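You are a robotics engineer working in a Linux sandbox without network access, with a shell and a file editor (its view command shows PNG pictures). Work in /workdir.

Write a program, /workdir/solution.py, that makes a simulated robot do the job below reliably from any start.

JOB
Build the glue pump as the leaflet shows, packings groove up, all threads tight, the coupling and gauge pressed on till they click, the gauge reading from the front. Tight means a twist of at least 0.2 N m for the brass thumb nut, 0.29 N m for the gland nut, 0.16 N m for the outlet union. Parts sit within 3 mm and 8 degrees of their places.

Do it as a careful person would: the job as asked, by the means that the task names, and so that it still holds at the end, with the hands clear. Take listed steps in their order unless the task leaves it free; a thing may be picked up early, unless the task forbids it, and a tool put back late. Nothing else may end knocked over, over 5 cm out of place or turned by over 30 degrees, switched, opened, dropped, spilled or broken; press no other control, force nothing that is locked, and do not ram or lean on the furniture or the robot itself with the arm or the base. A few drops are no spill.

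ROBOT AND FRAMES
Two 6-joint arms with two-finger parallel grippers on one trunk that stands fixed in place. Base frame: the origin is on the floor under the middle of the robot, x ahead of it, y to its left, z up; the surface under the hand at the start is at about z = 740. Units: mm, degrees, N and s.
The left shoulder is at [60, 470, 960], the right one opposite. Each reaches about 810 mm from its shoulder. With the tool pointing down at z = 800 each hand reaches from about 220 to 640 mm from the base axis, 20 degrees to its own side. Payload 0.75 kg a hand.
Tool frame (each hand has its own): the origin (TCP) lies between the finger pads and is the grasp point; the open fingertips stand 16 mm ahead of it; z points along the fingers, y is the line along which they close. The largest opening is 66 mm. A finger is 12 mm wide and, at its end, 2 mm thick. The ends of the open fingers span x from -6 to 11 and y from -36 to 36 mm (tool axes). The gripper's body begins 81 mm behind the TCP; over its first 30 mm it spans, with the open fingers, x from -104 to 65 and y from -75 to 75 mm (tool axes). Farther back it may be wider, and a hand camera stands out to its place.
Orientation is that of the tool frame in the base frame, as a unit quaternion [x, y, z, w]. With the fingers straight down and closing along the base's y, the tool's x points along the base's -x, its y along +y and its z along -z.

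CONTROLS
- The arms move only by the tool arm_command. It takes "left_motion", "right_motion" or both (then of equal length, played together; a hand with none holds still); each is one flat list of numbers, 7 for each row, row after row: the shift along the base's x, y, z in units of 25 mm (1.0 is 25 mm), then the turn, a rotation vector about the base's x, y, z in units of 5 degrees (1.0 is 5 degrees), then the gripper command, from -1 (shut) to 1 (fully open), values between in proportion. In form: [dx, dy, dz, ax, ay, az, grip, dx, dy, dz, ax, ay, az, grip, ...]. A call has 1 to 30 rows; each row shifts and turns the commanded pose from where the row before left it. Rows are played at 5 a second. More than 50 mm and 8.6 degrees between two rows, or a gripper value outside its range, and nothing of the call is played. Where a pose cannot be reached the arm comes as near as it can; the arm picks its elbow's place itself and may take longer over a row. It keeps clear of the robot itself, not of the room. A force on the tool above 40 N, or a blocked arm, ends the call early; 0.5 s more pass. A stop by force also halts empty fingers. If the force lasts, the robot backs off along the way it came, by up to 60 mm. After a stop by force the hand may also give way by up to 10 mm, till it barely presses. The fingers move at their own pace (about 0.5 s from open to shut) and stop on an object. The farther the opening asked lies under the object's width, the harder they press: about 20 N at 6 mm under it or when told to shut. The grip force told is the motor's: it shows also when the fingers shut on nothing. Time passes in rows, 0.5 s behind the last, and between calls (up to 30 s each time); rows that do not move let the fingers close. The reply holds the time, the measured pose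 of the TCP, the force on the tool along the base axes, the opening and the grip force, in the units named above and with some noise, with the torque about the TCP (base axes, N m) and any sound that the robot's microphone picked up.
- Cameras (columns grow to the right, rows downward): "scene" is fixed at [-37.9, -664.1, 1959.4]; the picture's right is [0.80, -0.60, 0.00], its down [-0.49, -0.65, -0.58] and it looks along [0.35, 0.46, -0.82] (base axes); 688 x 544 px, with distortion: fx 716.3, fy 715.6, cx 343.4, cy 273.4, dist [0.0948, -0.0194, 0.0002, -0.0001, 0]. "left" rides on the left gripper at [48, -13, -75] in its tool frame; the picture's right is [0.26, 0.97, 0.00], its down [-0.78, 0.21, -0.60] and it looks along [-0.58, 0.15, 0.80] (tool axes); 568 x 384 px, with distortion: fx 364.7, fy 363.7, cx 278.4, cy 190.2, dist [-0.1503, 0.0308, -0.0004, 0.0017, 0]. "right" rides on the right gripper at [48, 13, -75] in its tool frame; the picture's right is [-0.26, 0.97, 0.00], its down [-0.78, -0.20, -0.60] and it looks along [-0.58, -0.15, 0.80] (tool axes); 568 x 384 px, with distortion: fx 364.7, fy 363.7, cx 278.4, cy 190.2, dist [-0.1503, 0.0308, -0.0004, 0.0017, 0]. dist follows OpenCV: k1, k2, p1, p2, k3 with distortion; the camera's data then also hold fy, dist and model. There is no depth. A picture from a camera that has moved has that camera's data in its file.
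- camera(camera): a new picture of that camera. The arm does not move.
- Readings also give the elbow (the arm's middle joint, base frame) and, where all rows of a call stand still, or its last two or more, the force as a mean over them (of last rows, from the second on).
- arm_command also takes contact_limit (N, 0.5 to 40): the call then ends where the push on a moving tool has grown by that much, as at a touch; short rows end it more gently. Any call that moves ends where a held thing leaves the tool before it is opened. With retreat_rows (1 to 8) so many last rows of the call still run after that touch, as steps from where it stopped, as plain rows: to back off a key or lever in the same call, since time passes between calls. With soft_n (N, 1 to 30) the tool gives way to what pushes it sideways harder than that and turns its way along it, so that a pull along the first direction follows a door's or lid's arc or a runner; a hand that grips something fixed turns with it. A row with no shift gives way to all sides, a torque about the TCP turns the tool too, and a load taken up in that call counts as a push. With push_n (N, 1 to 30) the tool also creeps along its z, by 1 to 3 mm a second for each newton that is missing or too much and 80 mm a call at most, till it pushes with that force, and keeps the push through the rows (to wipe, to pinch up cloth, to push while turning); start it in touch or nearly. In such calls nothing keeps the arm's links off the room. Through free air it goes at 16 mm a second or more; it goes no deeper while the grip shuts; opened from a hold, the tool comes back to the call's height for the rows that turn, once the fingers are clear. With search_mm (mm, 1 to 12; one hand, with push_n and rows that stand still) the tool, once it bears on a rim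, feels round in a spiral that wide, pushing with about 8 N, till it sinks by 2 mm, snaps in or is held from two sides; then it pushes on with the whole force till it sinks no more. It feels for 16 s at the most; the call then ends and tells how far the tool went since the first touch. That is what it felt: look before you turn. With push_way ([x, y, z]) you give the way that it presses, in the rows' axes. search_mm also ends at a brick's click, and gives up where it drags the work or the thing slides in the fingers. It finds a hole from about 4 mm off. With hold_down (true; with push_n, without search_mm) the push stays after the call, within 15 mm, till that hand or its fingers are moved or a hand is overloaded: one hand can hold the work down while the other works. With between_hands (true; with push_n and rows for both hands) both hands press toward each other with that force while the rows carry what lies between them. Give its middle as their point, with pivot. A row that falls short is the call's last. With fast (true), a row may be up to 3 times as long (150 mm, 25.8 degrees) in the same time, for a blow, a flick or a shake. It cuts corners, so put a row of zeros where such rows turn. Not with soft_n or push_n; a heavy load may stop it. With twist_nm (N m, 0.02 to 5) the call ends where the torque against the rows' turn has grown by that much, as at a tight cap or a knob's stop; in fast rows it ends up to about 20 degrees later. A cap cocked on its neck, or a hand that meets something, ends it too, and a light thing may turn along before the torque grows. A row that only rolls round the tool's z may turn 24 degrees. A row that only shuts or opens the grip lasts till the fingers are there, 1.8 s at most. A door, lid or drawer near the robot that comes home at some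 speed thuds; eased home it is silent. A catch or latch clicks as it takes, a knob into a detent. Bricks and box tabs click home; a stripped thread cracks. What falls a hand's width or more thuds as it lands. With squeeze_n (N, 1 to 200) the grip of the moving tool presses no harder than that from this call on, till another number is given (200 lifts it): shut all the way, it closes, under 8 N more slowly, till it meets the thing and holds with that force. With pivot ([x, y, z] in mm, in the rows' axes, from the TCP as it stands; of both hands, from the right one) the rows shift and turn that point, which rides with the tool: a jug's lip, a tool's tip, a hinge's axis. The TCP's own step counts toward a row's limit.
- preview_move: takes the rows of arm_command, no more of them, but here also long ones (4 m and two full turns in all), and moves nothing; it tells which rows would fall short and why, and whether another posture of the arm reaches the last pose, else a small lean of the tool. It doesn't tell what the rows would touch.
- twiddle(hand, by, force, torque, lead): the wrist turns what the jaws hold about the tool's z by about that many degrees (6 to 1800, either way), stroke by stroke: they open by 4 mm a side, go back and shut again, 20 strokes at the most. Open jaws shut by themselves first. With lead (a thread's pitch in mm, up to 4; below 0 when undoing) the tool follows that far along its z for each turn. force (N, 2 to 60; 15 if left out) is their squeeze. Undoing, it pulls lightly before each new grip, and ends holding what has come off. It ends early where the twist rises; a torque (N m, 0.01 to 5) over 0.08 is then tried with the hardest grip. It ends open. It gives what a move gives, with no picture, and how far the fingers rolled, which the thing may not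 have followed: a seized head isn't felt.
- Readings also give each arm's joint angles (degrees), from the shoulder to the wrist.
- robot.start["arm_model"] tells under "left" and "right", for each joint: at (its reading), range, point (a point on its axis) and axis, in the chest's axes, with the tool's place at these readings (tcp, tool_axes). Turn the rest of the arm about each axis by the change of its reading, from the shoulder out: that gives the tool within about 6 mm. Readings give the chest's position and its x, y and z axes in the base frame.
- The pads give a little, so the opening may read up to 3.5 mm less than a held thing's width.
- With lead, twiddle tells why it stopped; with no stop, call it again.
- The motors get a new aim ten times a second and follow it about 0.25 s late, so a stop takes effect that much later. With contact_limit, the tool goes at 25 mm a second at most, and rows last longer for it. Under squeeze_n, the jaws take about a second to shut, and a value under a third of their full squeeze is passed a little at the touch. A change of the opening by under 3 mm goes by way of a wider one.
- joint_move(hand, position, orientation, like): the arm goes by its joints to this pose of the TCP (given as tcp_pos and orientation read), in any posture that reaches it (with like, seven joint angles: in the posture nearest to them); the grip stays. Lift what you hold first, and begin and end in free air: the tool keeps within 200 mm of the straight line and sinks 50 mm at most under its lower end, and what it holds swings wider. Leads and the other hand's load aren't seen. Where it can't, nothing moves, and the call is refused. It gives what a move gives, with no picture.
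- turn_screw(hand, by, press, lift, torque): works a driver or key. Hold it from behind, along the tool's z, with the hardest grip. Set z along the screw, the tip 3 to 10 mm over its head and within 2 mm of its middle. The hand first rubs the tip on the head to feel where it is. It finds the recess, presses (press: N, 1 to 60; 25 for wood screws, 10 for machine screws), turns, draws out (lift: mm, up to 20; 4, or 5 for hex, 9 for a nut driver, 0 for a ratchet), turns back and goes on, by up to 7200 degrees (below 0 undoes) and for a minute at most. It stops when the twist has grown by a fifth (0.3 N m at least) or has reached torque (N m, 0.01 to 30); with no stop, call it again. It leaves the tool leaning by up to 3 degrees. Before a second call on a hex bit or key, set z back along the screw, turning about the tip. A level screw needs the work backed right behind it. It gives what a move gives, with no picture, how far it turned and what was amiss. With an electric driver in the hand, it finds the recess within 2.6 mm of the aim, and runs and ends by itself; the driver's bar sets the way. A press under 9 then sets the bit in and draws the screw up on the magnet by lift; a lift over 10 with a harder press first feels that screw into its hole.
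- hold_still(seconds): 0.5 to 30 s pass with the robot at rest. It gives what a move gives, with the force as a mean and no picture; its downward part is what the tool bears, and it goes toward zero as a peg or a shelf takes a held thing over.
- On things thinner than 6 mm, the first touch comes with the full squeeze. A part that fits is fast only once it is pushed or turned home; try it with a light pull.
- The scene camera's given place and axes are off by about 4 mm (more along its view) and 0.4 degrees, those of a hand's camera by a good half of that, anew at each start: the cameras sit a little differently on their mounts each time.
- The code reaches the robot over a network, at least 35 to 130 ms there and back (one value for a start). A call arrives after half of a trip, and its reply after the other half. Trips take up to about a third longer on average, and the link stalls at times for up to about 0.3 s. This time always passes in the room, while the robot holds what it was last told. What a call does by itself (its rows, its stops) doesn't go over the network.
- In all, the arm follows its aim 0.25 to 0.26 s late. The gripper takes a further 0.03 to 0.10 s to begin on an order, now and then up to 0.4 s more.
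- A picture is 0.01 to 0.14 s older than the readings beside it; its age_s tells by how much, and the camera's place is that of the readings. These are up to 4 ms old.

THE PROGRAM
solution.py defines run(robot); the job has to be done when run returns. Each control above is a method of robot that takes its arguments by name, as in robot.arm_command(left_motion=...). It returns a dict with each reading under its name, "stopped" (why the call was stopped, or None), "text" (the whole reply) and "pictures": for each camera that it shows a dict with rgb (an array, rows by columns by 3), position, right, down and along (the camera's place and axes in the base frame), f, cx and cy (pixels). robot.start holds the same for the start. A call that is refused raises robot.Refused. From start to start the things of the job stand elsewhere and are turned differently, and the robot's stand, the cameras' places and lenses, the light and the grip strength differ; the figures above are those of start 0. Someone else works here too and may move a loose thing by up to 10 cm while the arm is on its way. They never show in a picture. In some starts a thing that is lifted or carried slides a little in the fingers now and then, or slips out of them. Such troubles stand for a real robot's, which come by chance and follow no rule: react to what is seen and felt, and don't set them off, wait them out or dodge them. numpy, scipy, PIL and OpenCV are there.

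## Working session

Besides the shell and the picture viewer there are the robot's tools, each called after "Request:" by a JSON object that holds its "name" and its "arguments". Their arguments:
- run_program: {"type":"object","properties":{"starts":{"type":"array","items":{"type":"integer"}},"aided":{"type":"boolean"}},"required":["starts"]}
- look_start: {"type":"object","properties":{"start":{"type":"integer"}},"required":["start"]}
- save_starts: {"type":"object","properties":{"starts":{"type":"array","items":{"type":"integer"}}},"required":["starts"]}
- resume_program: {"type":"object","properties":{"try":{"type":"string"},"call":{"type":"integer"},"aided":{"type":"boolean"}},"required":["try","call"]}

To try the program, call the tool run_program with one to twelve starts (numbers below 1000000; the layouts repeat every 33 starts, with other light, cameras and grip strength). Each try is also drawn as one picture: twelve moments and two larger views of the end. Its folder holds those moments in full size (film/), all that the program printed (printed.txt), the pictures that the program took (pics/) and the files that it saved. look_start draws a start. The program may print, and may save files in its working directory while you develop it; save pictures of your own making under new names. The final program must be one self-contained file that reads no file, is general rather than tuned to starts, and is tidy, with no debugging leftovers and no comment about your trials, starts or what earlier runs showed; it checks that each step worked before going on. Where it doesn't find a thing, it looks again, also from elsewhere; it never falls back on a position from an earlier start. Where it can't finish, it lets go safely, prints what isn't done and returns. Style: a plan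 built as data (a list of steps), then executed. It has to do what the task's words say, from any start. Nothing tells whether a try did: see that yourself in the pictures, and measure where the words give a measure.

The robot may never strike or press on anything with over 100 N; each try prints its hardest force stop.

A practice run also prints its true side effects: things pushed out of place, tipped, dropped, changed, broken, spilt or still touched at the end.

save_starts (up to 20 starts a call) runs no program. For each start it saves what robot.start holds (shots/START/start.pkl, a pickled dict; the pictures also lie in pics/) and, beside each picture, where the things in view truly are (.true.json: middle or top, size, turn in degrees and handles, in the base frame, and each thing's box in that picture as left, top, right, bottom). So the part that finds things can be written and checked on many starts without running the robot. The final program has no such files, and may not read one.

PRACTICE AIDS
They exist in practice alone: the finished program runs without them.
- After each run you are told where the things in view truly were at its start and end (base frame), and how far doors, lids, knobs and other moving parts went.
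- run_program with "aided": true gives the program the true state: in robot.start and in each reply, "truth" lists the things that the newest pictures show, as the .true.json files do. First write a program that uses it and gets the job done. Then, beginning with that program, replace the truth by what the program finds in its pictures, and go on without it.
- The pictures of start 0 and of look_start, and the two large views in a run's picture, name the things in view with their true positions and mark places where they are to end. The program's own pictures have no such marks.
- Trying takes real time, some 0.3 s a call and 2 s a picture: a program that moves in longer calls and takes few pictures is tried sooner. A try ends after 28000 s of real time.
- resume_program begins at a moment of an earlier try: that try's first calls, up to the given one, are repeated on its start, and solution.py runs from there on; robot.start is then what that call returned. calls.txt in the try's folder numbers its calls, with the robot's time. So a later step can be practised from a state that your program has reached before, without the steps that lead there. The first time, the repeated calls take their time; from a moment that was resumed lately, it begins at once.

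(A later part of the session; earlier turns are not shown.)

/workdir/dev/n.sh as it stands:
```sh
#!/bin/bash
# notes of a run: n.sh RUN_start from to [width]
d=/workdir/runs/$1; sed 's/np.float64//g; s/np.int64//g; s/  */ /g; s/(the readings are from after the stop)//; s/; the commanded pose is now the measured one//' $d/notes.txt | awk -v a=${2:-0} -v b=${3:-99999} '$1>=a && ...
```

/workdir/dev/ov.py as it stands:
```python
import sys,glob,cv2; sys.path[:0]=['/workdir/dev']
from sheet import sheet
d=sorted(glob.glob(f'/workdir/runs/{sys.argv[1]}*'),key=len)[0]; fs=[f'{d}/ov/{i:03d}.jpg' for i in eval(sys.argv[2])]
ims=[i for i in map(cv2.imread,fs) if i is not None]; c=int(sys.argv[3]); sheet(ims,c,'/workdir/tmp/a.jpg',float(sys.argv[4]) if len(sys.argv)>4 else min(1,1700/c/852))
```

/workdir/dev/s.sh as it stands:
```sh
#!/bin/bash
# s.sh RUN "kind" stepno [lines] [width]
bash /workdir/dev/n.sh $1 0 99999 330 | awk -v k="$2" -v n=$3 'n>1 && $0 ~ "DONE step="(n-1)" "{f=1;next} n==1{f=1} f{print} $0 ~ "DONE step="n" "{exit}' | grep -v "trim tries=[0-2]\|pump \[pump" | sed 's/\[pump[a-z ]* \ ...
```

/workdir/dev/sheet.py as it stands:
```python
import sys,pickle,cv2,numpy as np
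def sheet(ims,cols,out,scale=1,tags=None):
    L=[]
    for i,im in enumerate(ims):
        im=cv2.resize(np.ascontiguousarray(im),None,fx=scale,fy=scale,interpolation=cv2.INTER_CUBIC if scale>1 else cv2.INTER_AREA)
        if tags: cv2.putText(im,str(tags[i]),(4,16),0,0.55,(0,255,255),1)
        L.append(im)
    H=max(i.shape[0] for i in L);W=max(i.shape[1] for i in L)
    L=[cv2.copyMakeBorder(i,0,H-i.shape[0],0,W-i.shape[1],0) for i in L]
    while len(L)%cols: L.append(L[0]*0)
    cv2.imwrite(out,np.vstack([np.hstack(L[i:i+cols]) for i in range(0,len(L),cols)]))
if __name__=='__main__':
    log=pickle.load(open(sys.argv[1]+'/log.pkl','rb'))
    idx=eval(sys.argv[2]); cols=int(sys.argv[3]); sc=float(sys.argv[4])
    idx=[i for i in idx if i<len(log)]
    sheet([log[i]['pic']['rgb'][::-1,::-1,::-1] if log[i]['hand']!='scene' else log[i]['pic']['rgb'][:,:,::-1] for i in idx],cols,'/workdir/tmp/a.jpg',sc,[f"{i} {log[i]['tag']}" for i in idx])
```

```bash
cd /workdir; grep -h "heard" runs/033_start*/replies.txt | sed 's/.*heard: //' | cut -c1-30 | sort | uniq -c; for s in 8 19; do echo == $s; bash dev/n.sh 033_start$s 0 9999 150 | grep -n "strokes\|prove\|TROUBLE\|DONE step=[789]\|stopped=True\|inspect .thumb" | sed 's/\[thumb nut \[[^]]*\] //; s/\[pump.*d=/d=/; s/all=.*truth//' | cut -d: -f2- | head -48; done
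```

```text
== 8
150 TROUBLE why=the left arm was stopped: stopped in row 5 (left hand): the held thing left the tool
299 DONE step=7 clock=557.90
324 strokes cost=18.55 arm=left lean=0 first=408 last=228
327 inspect s0.60 v0.98] d=[-0.7 0.3 5.6] tilt=1.53 all=0.52@5 0.56@5 0.60@
380 stroke turned=2161.09 stopped=True op=25.40 d=[-0.2 0.2 0.6] c=[-2.3 1.8 -5.6] tw=-0.19
386 inspect s0.55 v0.94] d=[-0.6 0.3 -2.2] tilt=2.23 all=0.55@-2 0.27@5 0.2
395 prove stopped=False limit=0.24 rolled=22.57 op=25.40 tw=0.32
399 prove stopped=False limit=0.24 rolled=22.33 op=25.40 tw=0.27
404 inspect s0.48 v0.96] d=[-0.4 0.5 -2.2] tilt=1.95 all=0.48@-2 0.27@4 0.2
415 stroke turned=2169.89 stopped=True op=25.70 d=[-1.3 1.6 -1.0] c=[-0.7 -0.6 2.2] tw=-0.08
421 inspect s0.58 v0.95] d=[-0.8 0.3 -2.1] tilt=1.95 all=0.58@-2 0.29@4 0.2
426 prove stopped=False limit=0.23 rolled=22.93 op=25.40 tw=0.24
430 prove stopped=False limit=0.23 rolled=22.85 op=25.40 tw=0.24
435 inspect s0.38 v1.00] d=[-0.5 0.6 -2.5] tilt=1.56 all=0.38@-2 0.26@4 0.2
447 stroke turned=2262.05 stopped=True op=25.40 d=[0.5 0.4 0.7] c=[-1.8 1.1 2.5] tw=-0.12
452 inspect s0.45 v0.94] d=[-0.4 0.5 -2.6] tilt=1.63 all=0.45@-3 0.26@4 0.2
460 prove stopped=False limit=0.22 rolled=23.24 op=25.40 tw=0.22
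464 prove stopped=False limit=0.22 rolled=22.68 op=25.40 tw=0.19
469 inspect s0.50 v0.96] d=[-0.6 0.4 -2.2] tilt=1.83 all=0.50@-2 0.26@4 0.2
474 stroke turned=2173.86 stopped=True op=25.70 d=[ 0.5 -0.7 -0.2] c=[-0.5 -0.5 2.2] tw=-0.05
479 inspect s0.55 v0.95] d=[-0.7 0.3 -2.1] tilt=2.06 all=0.55@-2 0.26@4 0.2
487 prove stopped=False limit=0.22 rolled=22.93 op=25.40 tw=0.18
491 prove stopped=False limit=0.22 rolled=22.96 op=25.40 tw=0.17
493 TROUBLE why=it did not come tight
494 strokes cost=22.07 arm=left lean=0 first=408 last=228
497 inspect s0.51 v0.95] d=[-0.3 0.7 -2.3] tilt=2.14 all=0.51@-2 0.27@4 0.2
505 stroke turned=2173.09 stopped=True op=25.70 d=[-0.7 1.0 -0.6] c=[-0.7 -0.5 2.3] tw=-0.22
511 inspect s0.52 v0.94] d=[-0.4 0.4 -2.4] tilt=2.02 all=0.52@-2 0.25@4 0.2
516 prove stopped=False limit=0.22 rolled=23.26 op=25.40 tw=0.11
520 prove stopped=False limit=0.22 rolled=23.17 op=25.40 tw=0.18
525 inspect s0.55 v0.95] d=[-0.6 0.4 -2.1] tilt=1.91 all=0.55@-2 0.27@4 0.2
533 stroke turned=2176.69 stopped=True op=25.70 d=[-0.3 0.4 -0.9] c=[-0.5 -0.3 2.1] tw=-0.02
539 inspect s0.58 v0.95] d=[-0.7 0.4 -1.9] tilt=2.03 all=0.58@-2 0.27@4 0.2
544 prove stopped=False limit=0.21 rolled=23.17 op=25.40 tw=0.12
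548 prove stopped=False limit=0.21 rolled=23.18 op=25.40 tw=0.14
553 inspect s0.56 v0.94] d=[-0.7 0.4 -2.2] tilt=1.81 all=0.56@-2 0.27@4 0.2
558 stroke turned=2177.28 stopped=True op=25.70 d=[ 0.2 -0.4 -0.9] c=[-0.6 -0.4 2.2] tw=-0.06
564 inspect s0.46 v0.96] d=[-0.3 0.5 -2.5] tilt=1.97 all=0.46@-3 0.25@4 0.2
571 prove stopped=False limit=0.20 rolled=23.33 op=25.40 tw=0.09
575 prove stopped=True limit=0.20 rolled=3.68 op=25.70 tw=-0.06
579 TROUBLE why=the left arm was stopped: stopped in row 6 (left hand): the held thing left the tool
581 strokes cost=25.09 arm=left lean=0 first=396 last=216
585 inspect s0.58 v0.97] d=[-1.1 0.2 -1.5] tilt=1.88 all=0.58@-2 0.24@4 0.2
592 stroke turned=2163.31 stopped=True op=25.70 d=[ 0.1 -0.1 -0.7] c=[-0.1 -0.1 1.5] tw=-0.06
598 inspect s0.41 v1.00] d=[-1.0 0.5 -2.0] tilt=1.55 all=0.41@-2 0.25@4 0.2
603 prove stopped=True limit=0.20 rolled=17.83 op=25.40 tw=-0.02
606 TROUBLE why=the left fingers are shut on nothing
608 strokes cost=28.08 arm=left lean=0 first=396 last=216
== 19
225 TROUBLE why=it did not go right down
271 DONE step=7 clock=487.20
289 strokes cost=23.34 arm=left lean=0 first=336 last=168
292 inspect s0.86 v0.98] d=[ 0.3 -0.5 8.0] tilt=0.43 all=0.28@-1 0.21@4 0.8
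352 stroke turned=2166.70 stopped=True op=25.50 d=[ 0.0 1.0 -1.0] c=[ 0.4 -0.2 -8.0] tw=-0.08
358 inspect s0.83 v0.98] d=[ 0.3 -0.7 0.9] tilt=0.70 all=0.83@1 0.82@1 0.82
365 prove stopped=False limit=0.24 rolled=22.84 op=26.00 tw=0.24
369 prove stopped=True limit=0.24 rolled=12.43 op=25.50 tw=-0.05
373 prove stopped=True limit=0.24 rolled=14.25 op=25.50 tw=-0.08
377 prove stopped=False limit=0.24 rolled=23.30 op=24.70 tw=0.17
383 inspect s0.85 v1.00] d=[ 0.4 -0.8 1.0] tilt=0.55 all=0.85@1 0.84@1 0.82
383 DONE step=8 clock=692.40
409 strokes cost=18.59 arm=left lean=0 first=408 last=228
412 inspect s0.78 v0.98] d=[0.8 1.0 8.4] tilt=1.20 all=0.24@-1 0.20@2 0.78@
469 stroke turned=2176.30 stopped=True op=25.60 d=[ 0.3 -0.5 0.1] c=[ 1.0 -0.2 -8.4] tw=-0.20
474 inspect s0.79 v0.98] d=[0.1 0.1 0.7] tilt=1.06 all=0.79@1 0.79@1 0.14@6
479 prove stopped=False limit=0.24 rolled=22.87 op=25.60 tw=0.24
483 prove stopped=True limit=0.24 rolled=2.09 op=25.80 tw=-0.01
487 prove stopped=False limit=0.24 rolled=23.17 op=25.50 tw=0.03
492 inspect s0.79 v0.98] d=[-0.2 -0.0 0.5] tilt=0.96 all=0.79@0 0.79@1 0.27
500 stroke turned=2263.94 stopped=True op=25.50 d=[ 0.6 0.4 -0.1] c=[ 1.1 -0.2 -0.5] tw=-0.28
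506 inspect s0.79 v0.98] d=[-0.0 -0.0 0.6] tilt=0.99 all=0.79@0 0.79@1 0.25
510 prove stopped=True limit=0.23 rolled=0.69 op=25.60 tw=-0.09
514 TROUBLE why=the left arm was stopped: stopped in row 4 (left hand): the held thing left the tool
516 strokes cost=24.08 arm=left lean=0 first=432 last=252
519 inspect s0.77 v0.98] d=[-0.1 -0.2 0.2] tilt=1.21 all=0.77@-0 0.77@0 0.2
526 stroke turned=2169.20 stopped=True op=25.60 d=[ 0.6 -0.3 -0.9] c=[ 0.2 0.5 -0.2] tw=-0.13
532 inspect s0.77 v0.97] d=[ 0.1 -0.2 0.2] tilt=2.10 all=0.76@-0 0.77@0 0.2
537 prove stopped=False limit=0.22 rolled=22.27 op=25.50 tw=0.39
541 prove stopped=True limit=0.22 rolled=22.05 op=25.50 tw=0.01
545 prove stopped=False limit=0.22 rolled=23.24 op=25.50 tw=0.13
551 inspect s0.75 v0.97] d=[ 0.1 -0.2 0.1] tilt=1.74 all=0.74@-0 0.75@0 0.2
556 stroke turned=2169.59 stopped=True op=25.50 d=[-1.0 0.5 -1.5] c=[ 0.0 0.1 -0.1] tw=-0.25
561 inspect s0.77 v0.97] d=[ 0.0 -0.2 0.3] tilt=2.02 all=0.76@0 0.77@0 0.26
565 prove stopped=False limit=0.21 rolled=22.56 op=25.50 tw=0.35
569 prove stopped=False limit=0.21 rolled=22.46 op=25.50 tw=0.32
573 inspect s0.76 v0.97] d=[ 0.1 -0.3 -0.1] tilt=2.34 all=0.76@-0 0.74@0 0.
580 stroke turned=2172.01 stopped=True op=25.50 d=[-1.7 1.0 -1.0] c=[0.1 0.2 0.1] tw=-0.19
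585 inspect s0.77 v0.97] d=[-0.0 -0.2 0.3] tilt=2.25 all=0.77@0 0.77@0 0.26
590 prove stopped=False limit=0.20 rolled=22.56 op=25.50 tw=0.33
594 prove stopped=True limit=0.20 rolled=1.27 op=25.80 tw=-0.07
598 prove stopped=False limit=0.20 rolled=22.95 op=25.50 tw=0.18
604 inspect s0.75 v0.98] d=[ 0.3 -0.3 -0.1] tilt=1.99 all=0.75@-0 0.74@0 0.
609 stroke turned=2234.01 stopped=True op=25.60 d=[-0.0 -0.6 1.5] c=[1.0 0.4 0.1] tw=-0.15
614 inspect s0.79 v0.97] d=[-0.0 -0.2 0.3] tilt=2.26 all=0.78@0 0.79@0 0.26
618 prove stopped=False limit=0.20 rolled=23.02 op=25.50 tw=0.24
622 prove stopped=True limit=0.20 rolled=1.20 op=25.80 tw=-0.12
626 prove stopped=False limit=0.20 rolled=23.08 op=25.50 tw=0.09
```

```bash
cd /workdir; for s in 8 19; do echo == $s; grep "inspect .thumb\| grip \| pump " runs/033_start$s/notes.txt | awk '$1>300' | sed 's/\[thumb nut \[[^]]*\] //; s/\[pump[^]]*\] s/s/; s/all=.*truth//; s/\[pump foot.*d=/d=/; s/  */ /g' | cut -c1-130 | head -34; done; python3 dev/ov.py 033_start8 "[34,35,40,46]" 2
```

```text
== 8
309 grip opening=25.40 force=22.20 miss=[ 0.3 -0.1 -1.0]
327 pump s0.52 v0.68] moved=[ 0.4 -0.8 0.0] yaw=1.32
327 inspect s0.60 v0.98] s0.00 v0.00] d=[-0.7 0.3 5.6] tilt=1.53 =nut(443,137,122 t0 y-111) #36
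386 pump s0.53 v0.61] moved=[-0.9 -0.0 0.0] yaw=-0.11
386 inspect s0.55 v0.94] s0.00 v0.00] d=[-0.6 0.3 -2.2] tilt=2.23 =nut(442,137,114 t0 y-119) #37
404 pump s0.48 v0.66] moved=[0.1 0.2 0.0] yaw=-0.05
404 inspect s0.48 v0.96] s0.00 v0.00] d=[-0.4 0.5 -2.2] tilt=1.95 =nut(442,137,114 t0 y-125) #38
421 pump s0.50 v0.66] moved=[-0.0 0.0 0.0] yaw=0.05
421 inspect s0.58 v0.95] s0.00 v0.00] d=[-0.8 0.3 -2.1] tilt=1.95 =nut(442,137,114 t0 y-125) #39
435 pump s0.49 v0.66] moved=[ 0.0 -0.0 0.0] yaw=0.08
435 inspect s0.38 v1.00] s0.00 v0.00] d=[-0.5 0.6 -2.5] tilt=1.56 =nut(442,137,114 t0 y-126) #40
452 pump s0.54 v0.61] moved=[-0.0 -0.1 0.0] yaw=-0.07
452 inspect s0.45 v0.94] s0.00 v0.00] d=[-0.4 0.5 -2.6] tilt=1.63 =nut(442,137,114 t0 y-127) #41
469 pump s0.48 v0.67] moved=[0.1 0.2 0.0] yaw=-0.08
469 inspect s0.50 v0.96] s0.00 v0.00] d=[-0.6 0.4 -2.2] tilt=1.83 =nut(442,137,114 t0 y-128) #42
479 pump s0.49 v0.66] moved=[ 0.1 -0.0 0.0] yaw=0.05
479 inspect s0.55 v0.95] s0.00 v0.00] d=[-0.7 0.3 -2.1] tilt=2.06 =nut(442,137,114 t0 y-128) #43
497 pump s0.48 v0.67] moved=[-0.2 -0.1 0.0] yaw=-0.02
497 inspect s0.51 v0.95] s0.00 v0.00] d=[-0.3 0.7 -2.3] tilt=2.14 =nut(442,137,114 t0 y-128) #44
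511 pump s0.49 v0.63] moved=[0.0 0.1 0.0] yaw=0.02
511 inspect s0.52 v0.94] s0.00 v0.00] d=[-0.4 0.4 -2.4] tilt=2.02 =nut(442,137,114 t0 y-129) #45
525 pump s0.49 v0.68] moved=[ 0.0 -0.3 0.0] yaw=-0.05
525 inspect s0.55 v0.95] s0.00 v0.00] d=[-0.6 0.4 -2.1] tilt=1.91 =nut(442,137,114 t0 y-129) #46
539 pump s0.48 v0.64] moved=[0.2 0.2 0.0] yaw=-0.05
539 inspect s0.58 v0.95] s0.00 v0.00] d=[-0.7 0.4 -1.9] tilt=2.03 =nut(442,137,114 t0 y-129) #47
553 pump s0.50 v0.64] moved=[-0.4 0.1 0.0] yaw=0.11
553 inspect s0.56 v0.94] s0.00 v0.00] d=[-0.7 0.4 -2.2] tilt=1.81 =nut(442,137,114 t0 y-130) #48
564 pump s0.50 v0.65] moved=[ 0.4 -0.1 0.0] yaw=-0.04
564 inspect s0.46 v0.96] s0.00 v0.00] d=[-0.3 0.5 -2.5] tilt=1.97 =nut(442,137,114 t0 y-130) #49
585 pump s0.47 v0.76] moved=[-0.0 -0.2 0.0] yaw=-0.23
585 inspect s0.58 v0.97] s0.00 v0.00] d=[-1.1 0.2 -1.5] tilt=1.88 =nut(442,137,114 t0 y-131) #50
598 pump s0.46 v0.72] moved=[ 0.1 -0.0 0.0] yaw=0.11
598 inspect s0.41 v1.00] s0.00 v0.00] d=[-1.0 0.5 -2.0] tilt=1.55 =nut(442,137,114 t0 y-131) #51
612 pump s0.47 v0.75] moved=[-0.3 0.0 0.0] yaw=-0.04
== 19
358 pump s0.42 v0.52] moved=[-0.1 -0.1 -0.0] yaw=0.40
358 inspect s0.83 v0.98] s0.00 v0.00] d=[ 0.3 -0.7 0.9] tilt=0.70 =nut(442,99,114 t0 y-165) #35
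383 pump s0.44 v0.58] moved=[ 0.0 0.4 -0.0] yaw=-0.11
383 inspect s0.85 v1.00] s0.00 v0.00] d=[ 0.4 -0.8 1.0] tilt=0.55 =nut(442,99,114 t0 y179) #36
389 grip opening=26.00 force=21.60 miss=[-0.7 1.1 -0.6]
412 pump s0.51 v0.83] moved=[ 0.2 -0.4 -0.0] yaw=0.09
412 inspect s0.78 v0.98] s0.00 v0.00] d=[0.8 1.0 8.4] tilt=1.20 =nut(356,151,122 t0 y8) #40
474 pump s0.48 v0.85] moved=[-0.3 0.3 -0.0] yaw=-1.04
474 inspect s0.79 v0.98] s0.00 v0.00] d=[0.1 0.1 0.7] tilt=1.06 =nut(356,151,114 t0 y-10) #41
492 pump s0.49 v0.85] moved=[ 0.1 -0.0 -0.0] yaw=-0.39
492 inspect s0.79 v0.98] s0.00 v0.00] d=[-0.2 -0.0 0.5] tilt=0.96 =nut(356,151,114 t0 y-11) #42
506 pump s0.49 v0.84] moved=[-0.5 0.2 -0.0] yaw=0.05
506 inspect s0.79 v0.98] s0.00 v0.00] d=[-0.0 -0.0 0.6] tilt=0.99 =nut(356,151,114 t0 y-12) #43
519 pump s0.45 v0.71] moved=[ 0.3 -0.2 -0.0] yaw=-0.15
519 inspect s0.77 v0.98] s0.00 v0.00] d=[-0.1 -0.2 0.2] tilt=1.21 =nut(356,151,114 t0 y-12) #44
532 pump s0.45 v0.73] moved=[-0.0 -0.2 -0.0] yaw=-0.03
532 inspect s0.77 v0.97] s0.00 v0.00] d=[ 0.1 -0.2 0.2] tilt=2.10 =nut(356,151,114 t0 y-12) #45
551 pump s0.45 v0.72] moved=[-0.1 0.4 -0.0] yaw=-0.02
551 inspect s0.75 v0.97] s0.00 v0.00] d=[ 0.1 -0.2 0.1] tilt=1.74 =nut(356,151,114 t0 y-13) #46
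561 pump s0.45 v0.73] moved=[-0.1 -0.1 -0.0] yaw=0.00
561 inspect s0.77 v0.97] s0.00 v0.00] d=[ 0.0 -0.2 0.3] tilt=2.02 =nut(356,151,114 t0 y-13) #47
573 pump s0.44 v0.70] moved=[ 0.3 -0.2 -0.0] yaw=-0.18
573 inspect s0.76 v0.97] s0.00 v0.00] d=[ 0.1 -0.3 -0.1] tilt=2.34 =nut(356,151,114 t0 y-14) #48
585 pump s0.47 v0.73] moved=[-0.1 0.2 -0.0] yaw=0.11
585 inspect s0.77 v0.97] s0.00 v0.00] d=[-0.0 -0.2 0.3] tilt=2.25 =nut(356,151,114 t0 y-14) #49
604 pump s0.44 v0.73] moved=[-0.3 0.2 -0.0] yaw=-0.03
604 inspect s0.75 v0.98] s0.00 v0.00] d=[ 0.3 -0.3 -0.1] tilt=1.99 =nut(356,151,114 t0 y-15) #50
614 pump s0.44 v0.71] moved=[ 0.2 -0.2 -0.0] yaw=-0.12
614 inspect s0.79 v0.97] s0.00 v0.00] d=[-0.0 -0.2 0.3] tilt=2.26 =nut(356,151,114 t0 y-15) #51
632 pump s0.49 v0.85] moved=[-0.1 0.3 -0.0] yaw=0.13
632 inspect s0.86 v0.98] s0.00 v0.00] d=[ 0.2 -0.2 -0.1] tilt=0.48 =nut(356,151,114 t0 y-16) #52
645 pump s0.49 v0.85] moved=[ 0.4 -0.1 -0.0] yaw=0.05
645 inspect s0.85 v0.97] s0.00 v0.00] d=[0.3 0.0 0.2] tilt=0.54 =nut(356,151,114 t0 y-16) #53
659 pump s0.40 v0.54] moved=[-0.3 -0.0 -0.0] yaw=-0.01
```

View /workdir/tmp/a.jpg

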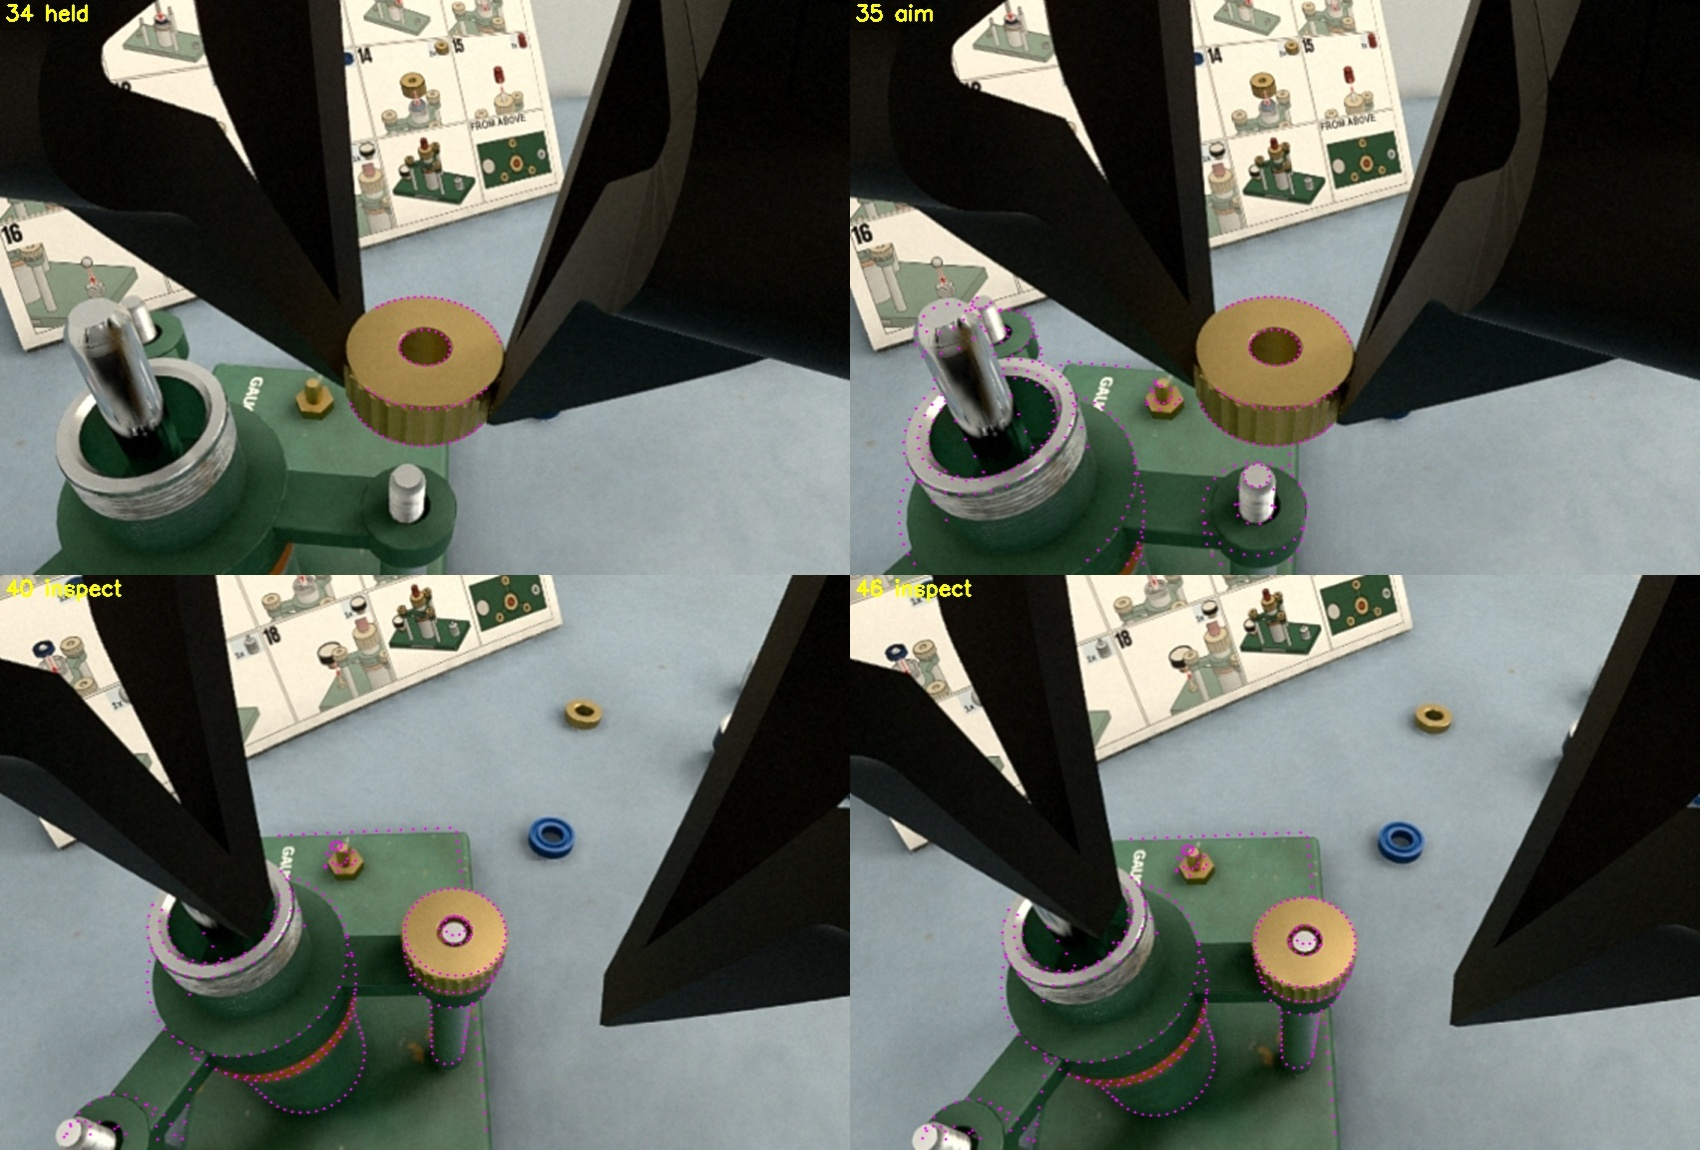

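```bash
cd /workdir; for d in runs/033_start*; do echo $d $(tail -1 $d/calls.txt) $(stat -c %y $d/calls.txt | cut -c12-19) $(stat -c %y $d/notes.txt | cut -c12-19) $(stat -c %y $d/ov/001.jpg | cut -c12-19) $(ls $d/pics/*.png | wc -l); done; for s in 13 27; do bash dev/n.sh 033_start$s 0 9999 140 | grep " aim \|TROUBLE\|plan " | sed 's/\[pump[a-z ]* \[[^]]*\] \(s[0-9.]*\)[^]]*\]/P\1/; s/\[[a-z][a-z ]* \[[^]]*\] \(s[0-9.]*\) \(v[0-9.]*\)\]//' | grep -B2 "not to be seen" | head -14; done
```

```text
runs/033_start0 811 1473.2 s arm_command 00:00:00 02:40:40 02:00:09 73
runs/033_start12 586 964.6 s arm_command 00:00:00 02:23:16 01:59:19 65
runs/033_start13 797 1370.9 s arm_command 00:00:00 02:36:23 01:59:39 83
runs/033_start18 268 557.3 s arm_command 00:00:00 02:12:01 02:00:11 36
runs/033_start19 895 1607.4 s arm_command 00:00:00 02:45:56 02:00:06 107
runs/033_start2 259 533.9 s arm_command 00:00:00 02:11:13 01:59:38 35
runs/033_start24 946 1512.5 s arm_command 00:00:00 02:38:42 01:59:20 65
runs/033_start27 1006 1808.4 s arm_command 00:00:00 02:50:24 01:59:13 138
runs/033_start28 929 1755.2 s arm_command 00:00:00 02:45:21 01:59:19 72
runs/033_start3 671 1165.5 s arm_command 00:00:00 02:28:36 02:00:09 65
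runs/033_start5 212 415.7 s arm_command 00:00:00 02:07:24 02:01:42 55
runs/033_start8 878 1512.3 s arm_command 00:00:00 02:37:58 01:59:40 84
698 plan kind=thumb nut arm=right lean=29 cost=35.27 relay=None
711 aim Ps0.14  moved=[ 6.9 0.7 -0.1] yaw=0.02 #61
711 TROUBLE why=its place is not to be seen
714 aim Ps0.17  moved=[ 6.1 0.4 -0.2] yaw=-0.02 #63
714 TROUBLE why=its place is not to be seen
717 aim Ps0.11  moved=[6.7 0.6 0.0] yaw=0.00 #65
717 TROUBLE why=its place is not to be seen
723 plan kind=thumb nut arm=right lean=29 cost=37.67 relay=None
734 aim Ps0.18  moved=[ 6.2 0.9 -0.2] yaw=0.02 #68
734 TROUBLE why=its place is not to be seen
--
756 TROUBLE why=it did not go on
760 aim Ps0.14  moved=[ 6.8 0.9 -0.1] yaw=-0.00 #72
760 TROUBLE why=its place is not to be seen
121 plan kind=ball cage arm=left lean=50 cost=214.52 relay=None
133 aim Ps0.00  moved=[0.0 0.0 0.0] yaw=0.00 #13
133 TROUBLE why=its place is not to be seen
137 aim Ps0.00  moved=[0.0 0.0 0.0] yaw=0.00 #15
137 TROUBLE why=its place is not to be seen
140 aim Ps0.00  moved=[0.0 0.0 0.0] yaw=0.00 #17
140 TROUBLE why=its place is not to be seen
--
478 plan kind=thumb nut arm=left lean=15 cost=14.58 relay=None
493 aim Ps0.12  moved=[-0.4 -3.3 0.0] yaw=-0.05 #52
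493 TROUBLE why=its place is not to be seen
```

```bash
cd /workdir; python3 dev/ov.py 033_start13 "[61,68]" 2; cp tmp/a.jpg tmp/a1.jpg;  python3 dev/ov.py 033_start27 "[13,52]" 2; cp tmp/a.jpg tmp/a2.jpg; python3 -c "
import cv2,numpy as np
cv2.imwrite('tmp/a.jpg',np.vstack([cv2.imread(f'tmp/a{i}.jpg') for i in (1,2)]))"; bash dev/s.sh 033_start27 x 3 40 150 | grep "plan\|TROUBLE\|pick"
```

```text
121 plan kind=ball cage arm=left lean=50 cost=214.52 relay=None
124 pick s0.62 v1.00 moved=[-0.4 0.0 0.0] yaw=0.00 tilt=0.00 truth=cage(219,450,17 t0 y-104) #11
133 TROUBLE why=its place is not to be seen
137 TROUBLE why=its place is not to be seen
140 TROUBLE why=its place is not to be seen
147 plan kind=ball cage arm=left lean=-12 cost=13.50 relay=None
150 pick s0.67 v1.00 moved=[ 0.3 -2.1 0.0] yaw=-156.00 tilt=0.00 truth=cage(319,323,17 t0 y98) #18
```

View /workdir/tmp/a.jpg

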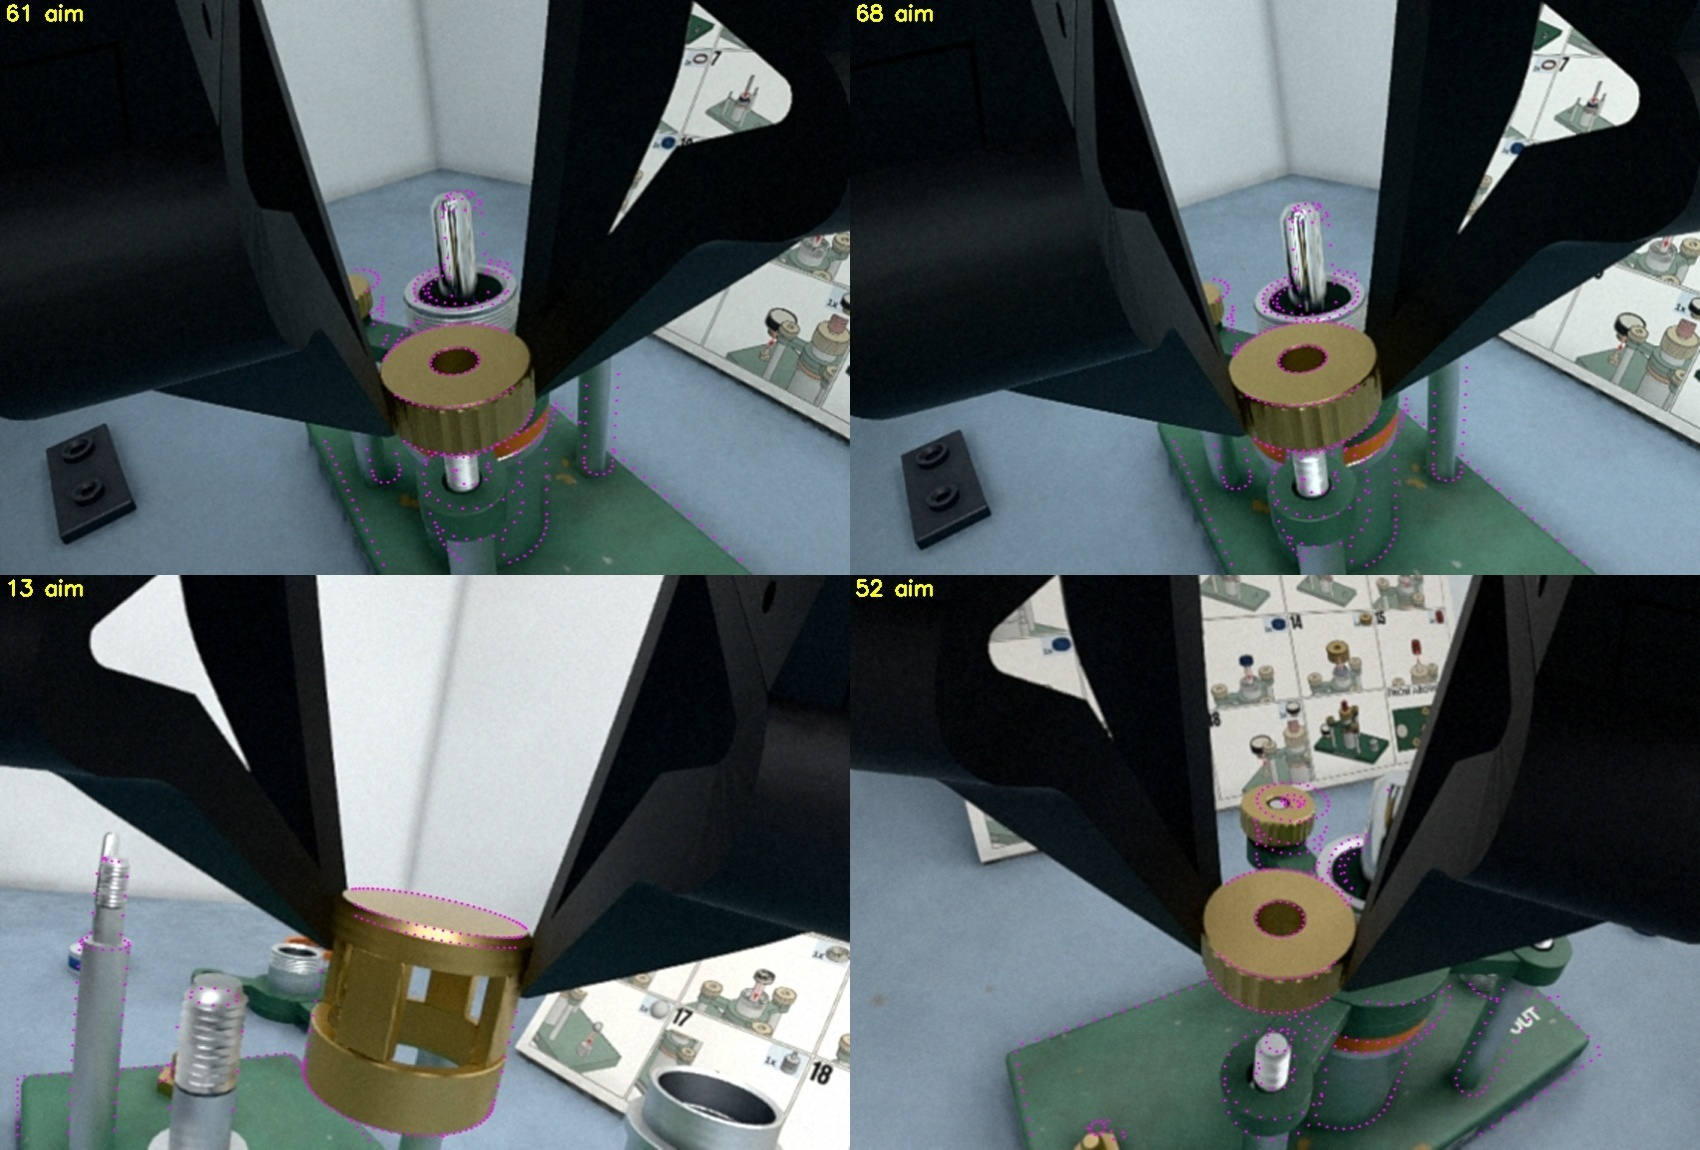

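```bash
cd /workdir; for s in 0 3 8 12 19 13 27 24 28; do echo "== $s"; bash dev/s.sh 033_start$s x 5 45 150 | grep -v "pick\|descend\|grip\|survey\|DONE\|trim\|held" | sed 's/ F=\[[^]]* \([-0-9.]*\)\]/ F\1/; s/s0.00 v0.00//; s/kind=gasket//' | tr '\n' ';' | sed 's/ op=[0-9.]*//g; s/;[0-9]* hook/ /g' | tr ';' '\n' | head -12; done
```

```text
== 0
172 plan  arm=left lean=-12 cost=17.14 relay=None
187 aim Ps0.64  moved=[-0.0 0.4 -1.3] yaw=-0.00 #19  d=[ 0.0 -3.5 -1.2] F5.9  d=[ 1.2 -0.7 -1.3] F-3.0  d=[-0.0 0.3 -0.7] F-1.6
196 inspect s0.67 v0.65 Ps0.00 d=[-0.0 0.0 0.4] tilt=0.41 =gasket(434,0,86 t0 y22) #20
== 3
175 plan  arm=left lean=0 cost=5.35 relay=None
187 aim Ps0.67  moved=[ 0.2 0.0 -0.9] yaw=-0.00 #19  d=[ 3.0 -1.4 -2.9] F4.0  d=[-0.7 2.0 -1.8] F-1.9  d=[ 0.1 1.6 -1.0] F-1.8
203 inspect s0.65 v0.69 Ps0.00 d=[-0.4 0.1 0.1] tilt=0.35 =gasket(431,55,86 t0 y-51) #20
== 8
210 plan  arm=left lean=0 cost=0.82 relay=None
219 aim Ps0.63  moved=[ 1.3 0.9 -0.3] yaw=-0.00 #23  d=[ 3.3 1.1 -1.5] F6.1  d=[-0.9 0.1 -3.3] F-3.1  d=[-0.3 -0.3 -2.1] F-0.8
235 inspect s0.69 v0.69 Ps0.00 d=[ 0.2 -0.1 0.2] tilt=0.41 =gasket(469,190,86 t0 y104) #24
== 12
168 plan  arm=left lean=0 cost=0.83 relay=None
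177 aim Ps0.63  moved=[ 0.3 -0.8 -1.0] yaw=-0.00 #20  d=[ 2.3 2.0 -2.8] F5.6  d=[-1.1 1.0 -4.3] F-2.9  d=[-0.4 1.2 -2.3] F-1.3
190 inspect s0.62 v0.69 Ps0.00 d=[-0.0 -0.0 -0.1] tilt=0.26 =gasket(406,135,86 t0 y-142) #21
== 19
178 plan  arm=left lean=0 cost=0.85 relay=None
187 aim Ps0.65  moved=[ 0.2 -0.3 -1.0] yaw=-0.00 #19  d=[ 2.7 2.5 -2.1] F5.7  d=[0.1 0.5 0.2] F-4.0  d=[-1.0 -1.3 -0.6] F-3.2
201 inspect s0.37 v0.70 Ps0.00 d=[-0.2 -0.2 3.1] tilt=2.95 =gasket(383,98,95 t19 y-5) #20
== 13
158 plan  arm=left lean=-12 cost=6.49 relay=None
167 aim Ps0.66  moved=[ 1.7 0.2 -1.6] yaw=-0.00 #19  d=[ 4.4 0.5 -0.6] F5.4  d=[-0.1 -0.7 2.9] F-3.5  d=[-0.0 -0.6 0.9] F-3.9
179 TROUBLE why=it did not go over the rim
182 aim Ps0.65  moved=[ 1.8 0.2 -1.8] yaw=-0.00 #21  d=[ 3.2 0.1 -2.3] F6.3  d=[-0.7 -0.5 2.1] F-3.3  d=[-0.8 -0.5 0.7] F-2.6
198 inspect s0.70 v0.57 Ps0.00 d=[ 0.4 -0.5 -0.7] tilt=0.17 =gasket(409,116,86 t0 y99) #22
== 27
220 plan  arm=left lean=0 cost=0.81 relay=None
233 aim Ps0.68  moved=[-0.8 -0.9 0.0] yaw=0.00 #28  d=[ 3.6 0.3 -0.2] F6.9  d=[ 1.9 -1.3 0.6] F-3.2  d=[ 0.9 -1.9 1.7] F0.1
239 TROUBLE why=it did not go over the rim
243 aim Ps0.65  moved=[-1.3 -1.4 0.2] yaw=-0.00 #30  d=[ 4.1 -0.6 0.3] F6.8  d=[ 2.4 -1.6 0.9] F-2.4  d=[ 0.5 -3.7 0.7] F-4.2
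256 inspect s0.47 v0.69 Ps0.00 d=[-0.3 0.1 0.8] tilt=1.61 =gasket(360,108,95 t21 y-51) #31
== 24
173 plan  arm=left lean=8 cost=7.50 relay=None
182 aim Ps0.62  moved=[-0.3 -0.7 -0.9] yaw=-0.00 #19  d=[ 4.5 -0.8 2.3] F-2.5  d=[ 0.4 -2.3 1.7] F-4.9  d=[-0.4 -0.6 0.4] F-3.6
191 TROUBLE why=it did not go over the rim
194 aim Ps0.63  moved=[-0.8 -0.6 -0.8] yaw=-0.00 #21  d=[4.7 0.0 3.9] F-3.0  d=[ 0.8 -2.4 4.1] F-3.7  d=[ 0.6 -2.6 0.4] F-3.1
210 inspect s0.45 v0.68 Ps0.00 d=[ 0.0 -0.1 -3.0] tilt=1.16 =gasket(498,98,94 t18 y-136) #22
== 28
159 plan  arm=left lean=-12 cost=14.99 relay=None
168 aim Ps0.63  moved=[-0.2 0.8 -0.3] yaw=-0.00 #19  d=[-1.3 -4.4 1.4] F-4.3  d=[0.6 0.3 1.7] F-1.9  d=[0.4 0.7 0.4] F-2.9
178 TROUBLE why=it did not go over the rim
181 aim Ps0.64  moved=[-0.0 0.9 -0.3] yaw=-0.00 #21  d=[-0.8 -2.1 -4.0] F4.7  d=[-0.9 -0.1 0.4] F-2.6  d=[ 0.5 0.9 -0.5] F-3.2
189 inspect s0.58 v0.83 Ps0.00 d=[ 0.5 -0.0 7.6] tilt=5.80 =gasket(457,16,93 t16 y149) #22
```

```bash
cd /workdir; for s in 19 27 24 28; do echo "== $s"; for k in 6 7; do bash dev/s.sh 033_start$s x $k 145 150 | grep -v "pick\|descend\|grip\|survey\|DONE\|trim\|held" | sed 's/ F=\[[^]]* \([-0-9.]*\)\]/ F\1/; s/s0.00 v0.00//' | tr '\n' ';' | sed 's/ op=[0-9.]*//g; s/;[0-9]* \(hover\|sunk\|wiggled\|down\|push\) d=/ \1/g' | tr ';' '\n' | head -7 | cut -c1-420; done; done; python3 dev/ov.py 033_start19 "[20,23,24,28]" 2
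```

```text
== 19
201 plan kind=piston arm=left lean=0 cost=0.24 relay=None
210 aim Ps0.53  moved=[-1.1 -2.7 -0.1] yaw=0.00 #23 hover[ 0.6 -1.2 4.5] F1.7 sunk[-1.3 -0.9 -0.4] F1.9 wiggled[-2.0 0.5 -1.7] F2.3 wiggled[-3.1 0.7 -3.1] F7.5 wiggled[-3.5 1.8 -5.1] F5.9 down[ 3.8 -5.5 29.5] F15.1 push[ 3.8 -5.1 29.3] F11.7 wiggled[ 2.8 -3.7 27.6] F8.1
225 TROUBLE why=it did not go right down
229 aim Ps0.57  moved=[-0.8 -3.3 -0.0] yaw=0.00 #25 hover[ 0.2 -0.1 1.8] F-3.9 sunk[ 0.9 0.6 -3.3] F3.2 wiggled[ 0.8 1.5 -8.2] F1.7 down[ 0.9 1.8 -0.5] F5.5 push[-1.4 3.8 -5.0] F7.4
242 inspect s0.68 v0.67 Ps0.00 d=[-0.2 0.5 -1.4] tilt=0.23 =piston(383,100,112 t0 y-6) #26
242 plan kind=top casting arm=left lean=0 cost=1.19 relay=None
251 aim Ps0.56  moved=[-0.3 0.2 -0.4] yaw=-0.05 #29 hover[ 0.3 -0.4 2.5] F-4.2 sunk[ 1.5 -2.0 -4.4] F-1.0 hover[ 0.3 -0.5 2.1] F1.6 sunk[ 0.7 -0.2 -3.0] F2.7 wiggled[ 1.6 -0.0 -8.2] F0.1 down[ 2.5 -1.0 5.6] F10.3 push[ 2.5 -0.9 5.2] F11.6 wiggled[ 2.4 0.3 -2.0] F8.3
271 inspect s0.48 v0.93 Ps0.00 d=[ 0.2 -1.2 -1.6] tilt=0.56 =casting(377,113,111 t0 y28) #30
== 27
256 plan kind=piston arm=left lean=0 cost=0.57 relay=None
268 aim Ps0.36  moved=[-1.0 -0.1 -0.2] yaw=-0.00 #34 hover[ 1.2 -1.3 4.1] F-2.2 sunk[ 0.8 -0.1 -2.0] F0.6 wiggled[ 0.8 1.1 -7.7] F1.9 down[ 1.8 -0.6 2.2] F10.0 push[ 2.9 -1.8 1.7] F9.7
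288 inspect s0.52 v0.62 Ps0.00 d=[ 0.8 1.2 -0.5] tilt=0.79 =piston(361,112,112 t0 y-107) #35
288 plan kind=top casting arm=left lean=0 cost=0.63 relay=None
298 aim Ps0.48  moved=[0.5 0.7 0.2] yaw=-0.51 #38 hover[ 0.0 -0.3 3.7] F-1.9 sunk[ 1.0 -0.7 -3.3] F-2.8 wiggled[ 0.4 -1.0 -7.9] F2.3 hover[-0.4 -0.1 0.9] F5.2 sunk[ 0.2 -0.5 0.4] F7.4 wiggled[-2.2 1.0 -8.8] F2.3 down[-1.6 0.2 2.4] F8.8 push[-1.5 0.2 1.4] F12.4
324 inspect s0.51 v0.87 Ps0.00 d=[ 0.2 -1.7 -0.7] tilt=1.80 =casting(375,111,111 t0 y-92) #39
== 24
210 plan kind=piston arm=left lean=15 cost=13.74 relay=None
220 aim Ps0.53  moved=[-0.4 -0.4 -0.2] yaw=-0.00 #25 hover[-0.7 0.8 0.3] F-2.2 sunk[1.4 0.2 0.0] F1.6 wiggled[-1.4 1.7 -6.3] F-2.6 down[0.2 0.3 0.9] F-0.7 push[0.6 0.1 0.6] F5.7
241 inspect s0.87 v0.87 Ps0.00 d=[ 0.5 -0.6 0.5] tilt=0.14 =piston(500,100,112 t0 y82) #26
241 plan kind=top casting arm=left lean=15 cost=18.50 relay=None
253 aim Ps0.47  moved=[ 0.7 -1.1 -0.1] yaw=0.34 #29 hover[-0.2 0.0 1.2] F-2.0 sunk[ 1.4 0.6 -5.0] F-5.6 hover[-0.9 1.0 1.4] F-2.8 sunk[ 1.3 0.3 -1.3] F3.8 wiggled[ 0.3 -0.1 -7.9] F0.3 down[ 0.1 -0.1 0.8] F3.0 push[-0.3 0.2 -0.9] F5.9
281 inspect s0.48 v0.90 Ps0.00 d=[ 0.9 1.4 -1.2] tilt=2.11 =casting(490,112,111 t0 y34) #30
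== 28
189 plan kind=piston arm=left lean=22 cost=26.16 relay=None
202 aim Ps0.52  moved=[ 0.3 0.1 -0.1] yaw=0.00 #25 hover[ 0.0 -0.3 0.7] F1.7 sunk[ 1.8 -0.9 0.3] F5.5 wiggled[ 3.3 -2.3 -0.4] F6.4 wiggled[ 3.2 -1.8 -1.8] F5.3 wiggled[ 3.4 -2.4 -3.2] F7.5
218 TROUBLE why=it did not go on
222 aim Ps0.53  moved=[-0.1 0.4 0.1] yaw=0.00 #27 hover[-0.4 0.0 -1.3] F0.7 sunk[ 1.4 0.6 -2.8] F0.4 wiggled[ 0.4 -0.3 -3.9] F0.8 down[ 2.1 -2.8 1.9] F5.2 push[ 0.4 0.4 -7.1] F2.2
242 inspect s0.27 v0.92 Ps0.00 d=[ 0.7 0.5 -0.3] tilt=0.91 = #28
244 inspect s0.27 v0.89 Ps0.00 d=[ 0.8 0.3 -0.8] tilt=0.49 = #29
244 plan kind=top casting arm=left lean=22 cost=34.65 relay=None
258 search s0.44 v1.00 [top casting [818.9 301.1 740.0] s0.06 v0.98] [top casting [634.9 355.3 740.0] s0.44 v1.00] ev=[55, -64, 53] #31
258 plan kind=top casting arm=left lean=29 cost=35.45 relay=None
269 aim Ps0.47  moved=[-0.0 -0.5 0.1] yaw=0.09 #34 hover[ 0.7 -0.1 2.5] F0.1 sunk[ 0.8 -0.4 -3.4] F1.8 wiggled[ 0.5 1.3 -9.0] F-4.3 hover[-0.1 -0.3 -0.2] F2.3 sunk[ 1.2 -1.1 -0.1] F5.1 wiggled[ 2.8 -2.3 -1.5] F6.3 wiggled[ 4.0 -2.4 -2.9] F1.5 wiggled[ 5.0 -2.9 -4.2] F3.0 down[ 5.2 -7.4 16.6] F11.6 push[ 4.4 -6.7 16.8] F5.3 wiggled[ 5.0 -5.5 15.2] F11.5
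299 TROUBLE why=it did not go right down
303 aim Ps0.54  moved=[ 0.1 -0.2 0.0] yaw=0.02 #36 hover[ 1.3 -0.1 2.1] F-0.8 sunk[ 2.2 -1.0 -2.6] F0.8 wiggled[ 2.6 -0.9 -6.5] F0.7 hover[ 0.1 -0.1 1.1] F-0.1 sunk[ 1.1 -1.9 -1.0] F3.6 wiggled[ 1.8 -2.2 -5.2] F1.0 down[ 3.1 -6.5 13.6] F12.8 push[ 3.2 -6.5 13.5] F7.7 wiggled[ 4.2 -6.1 12.1] F9.0
328 TROUBLE why=it did not go right down
```

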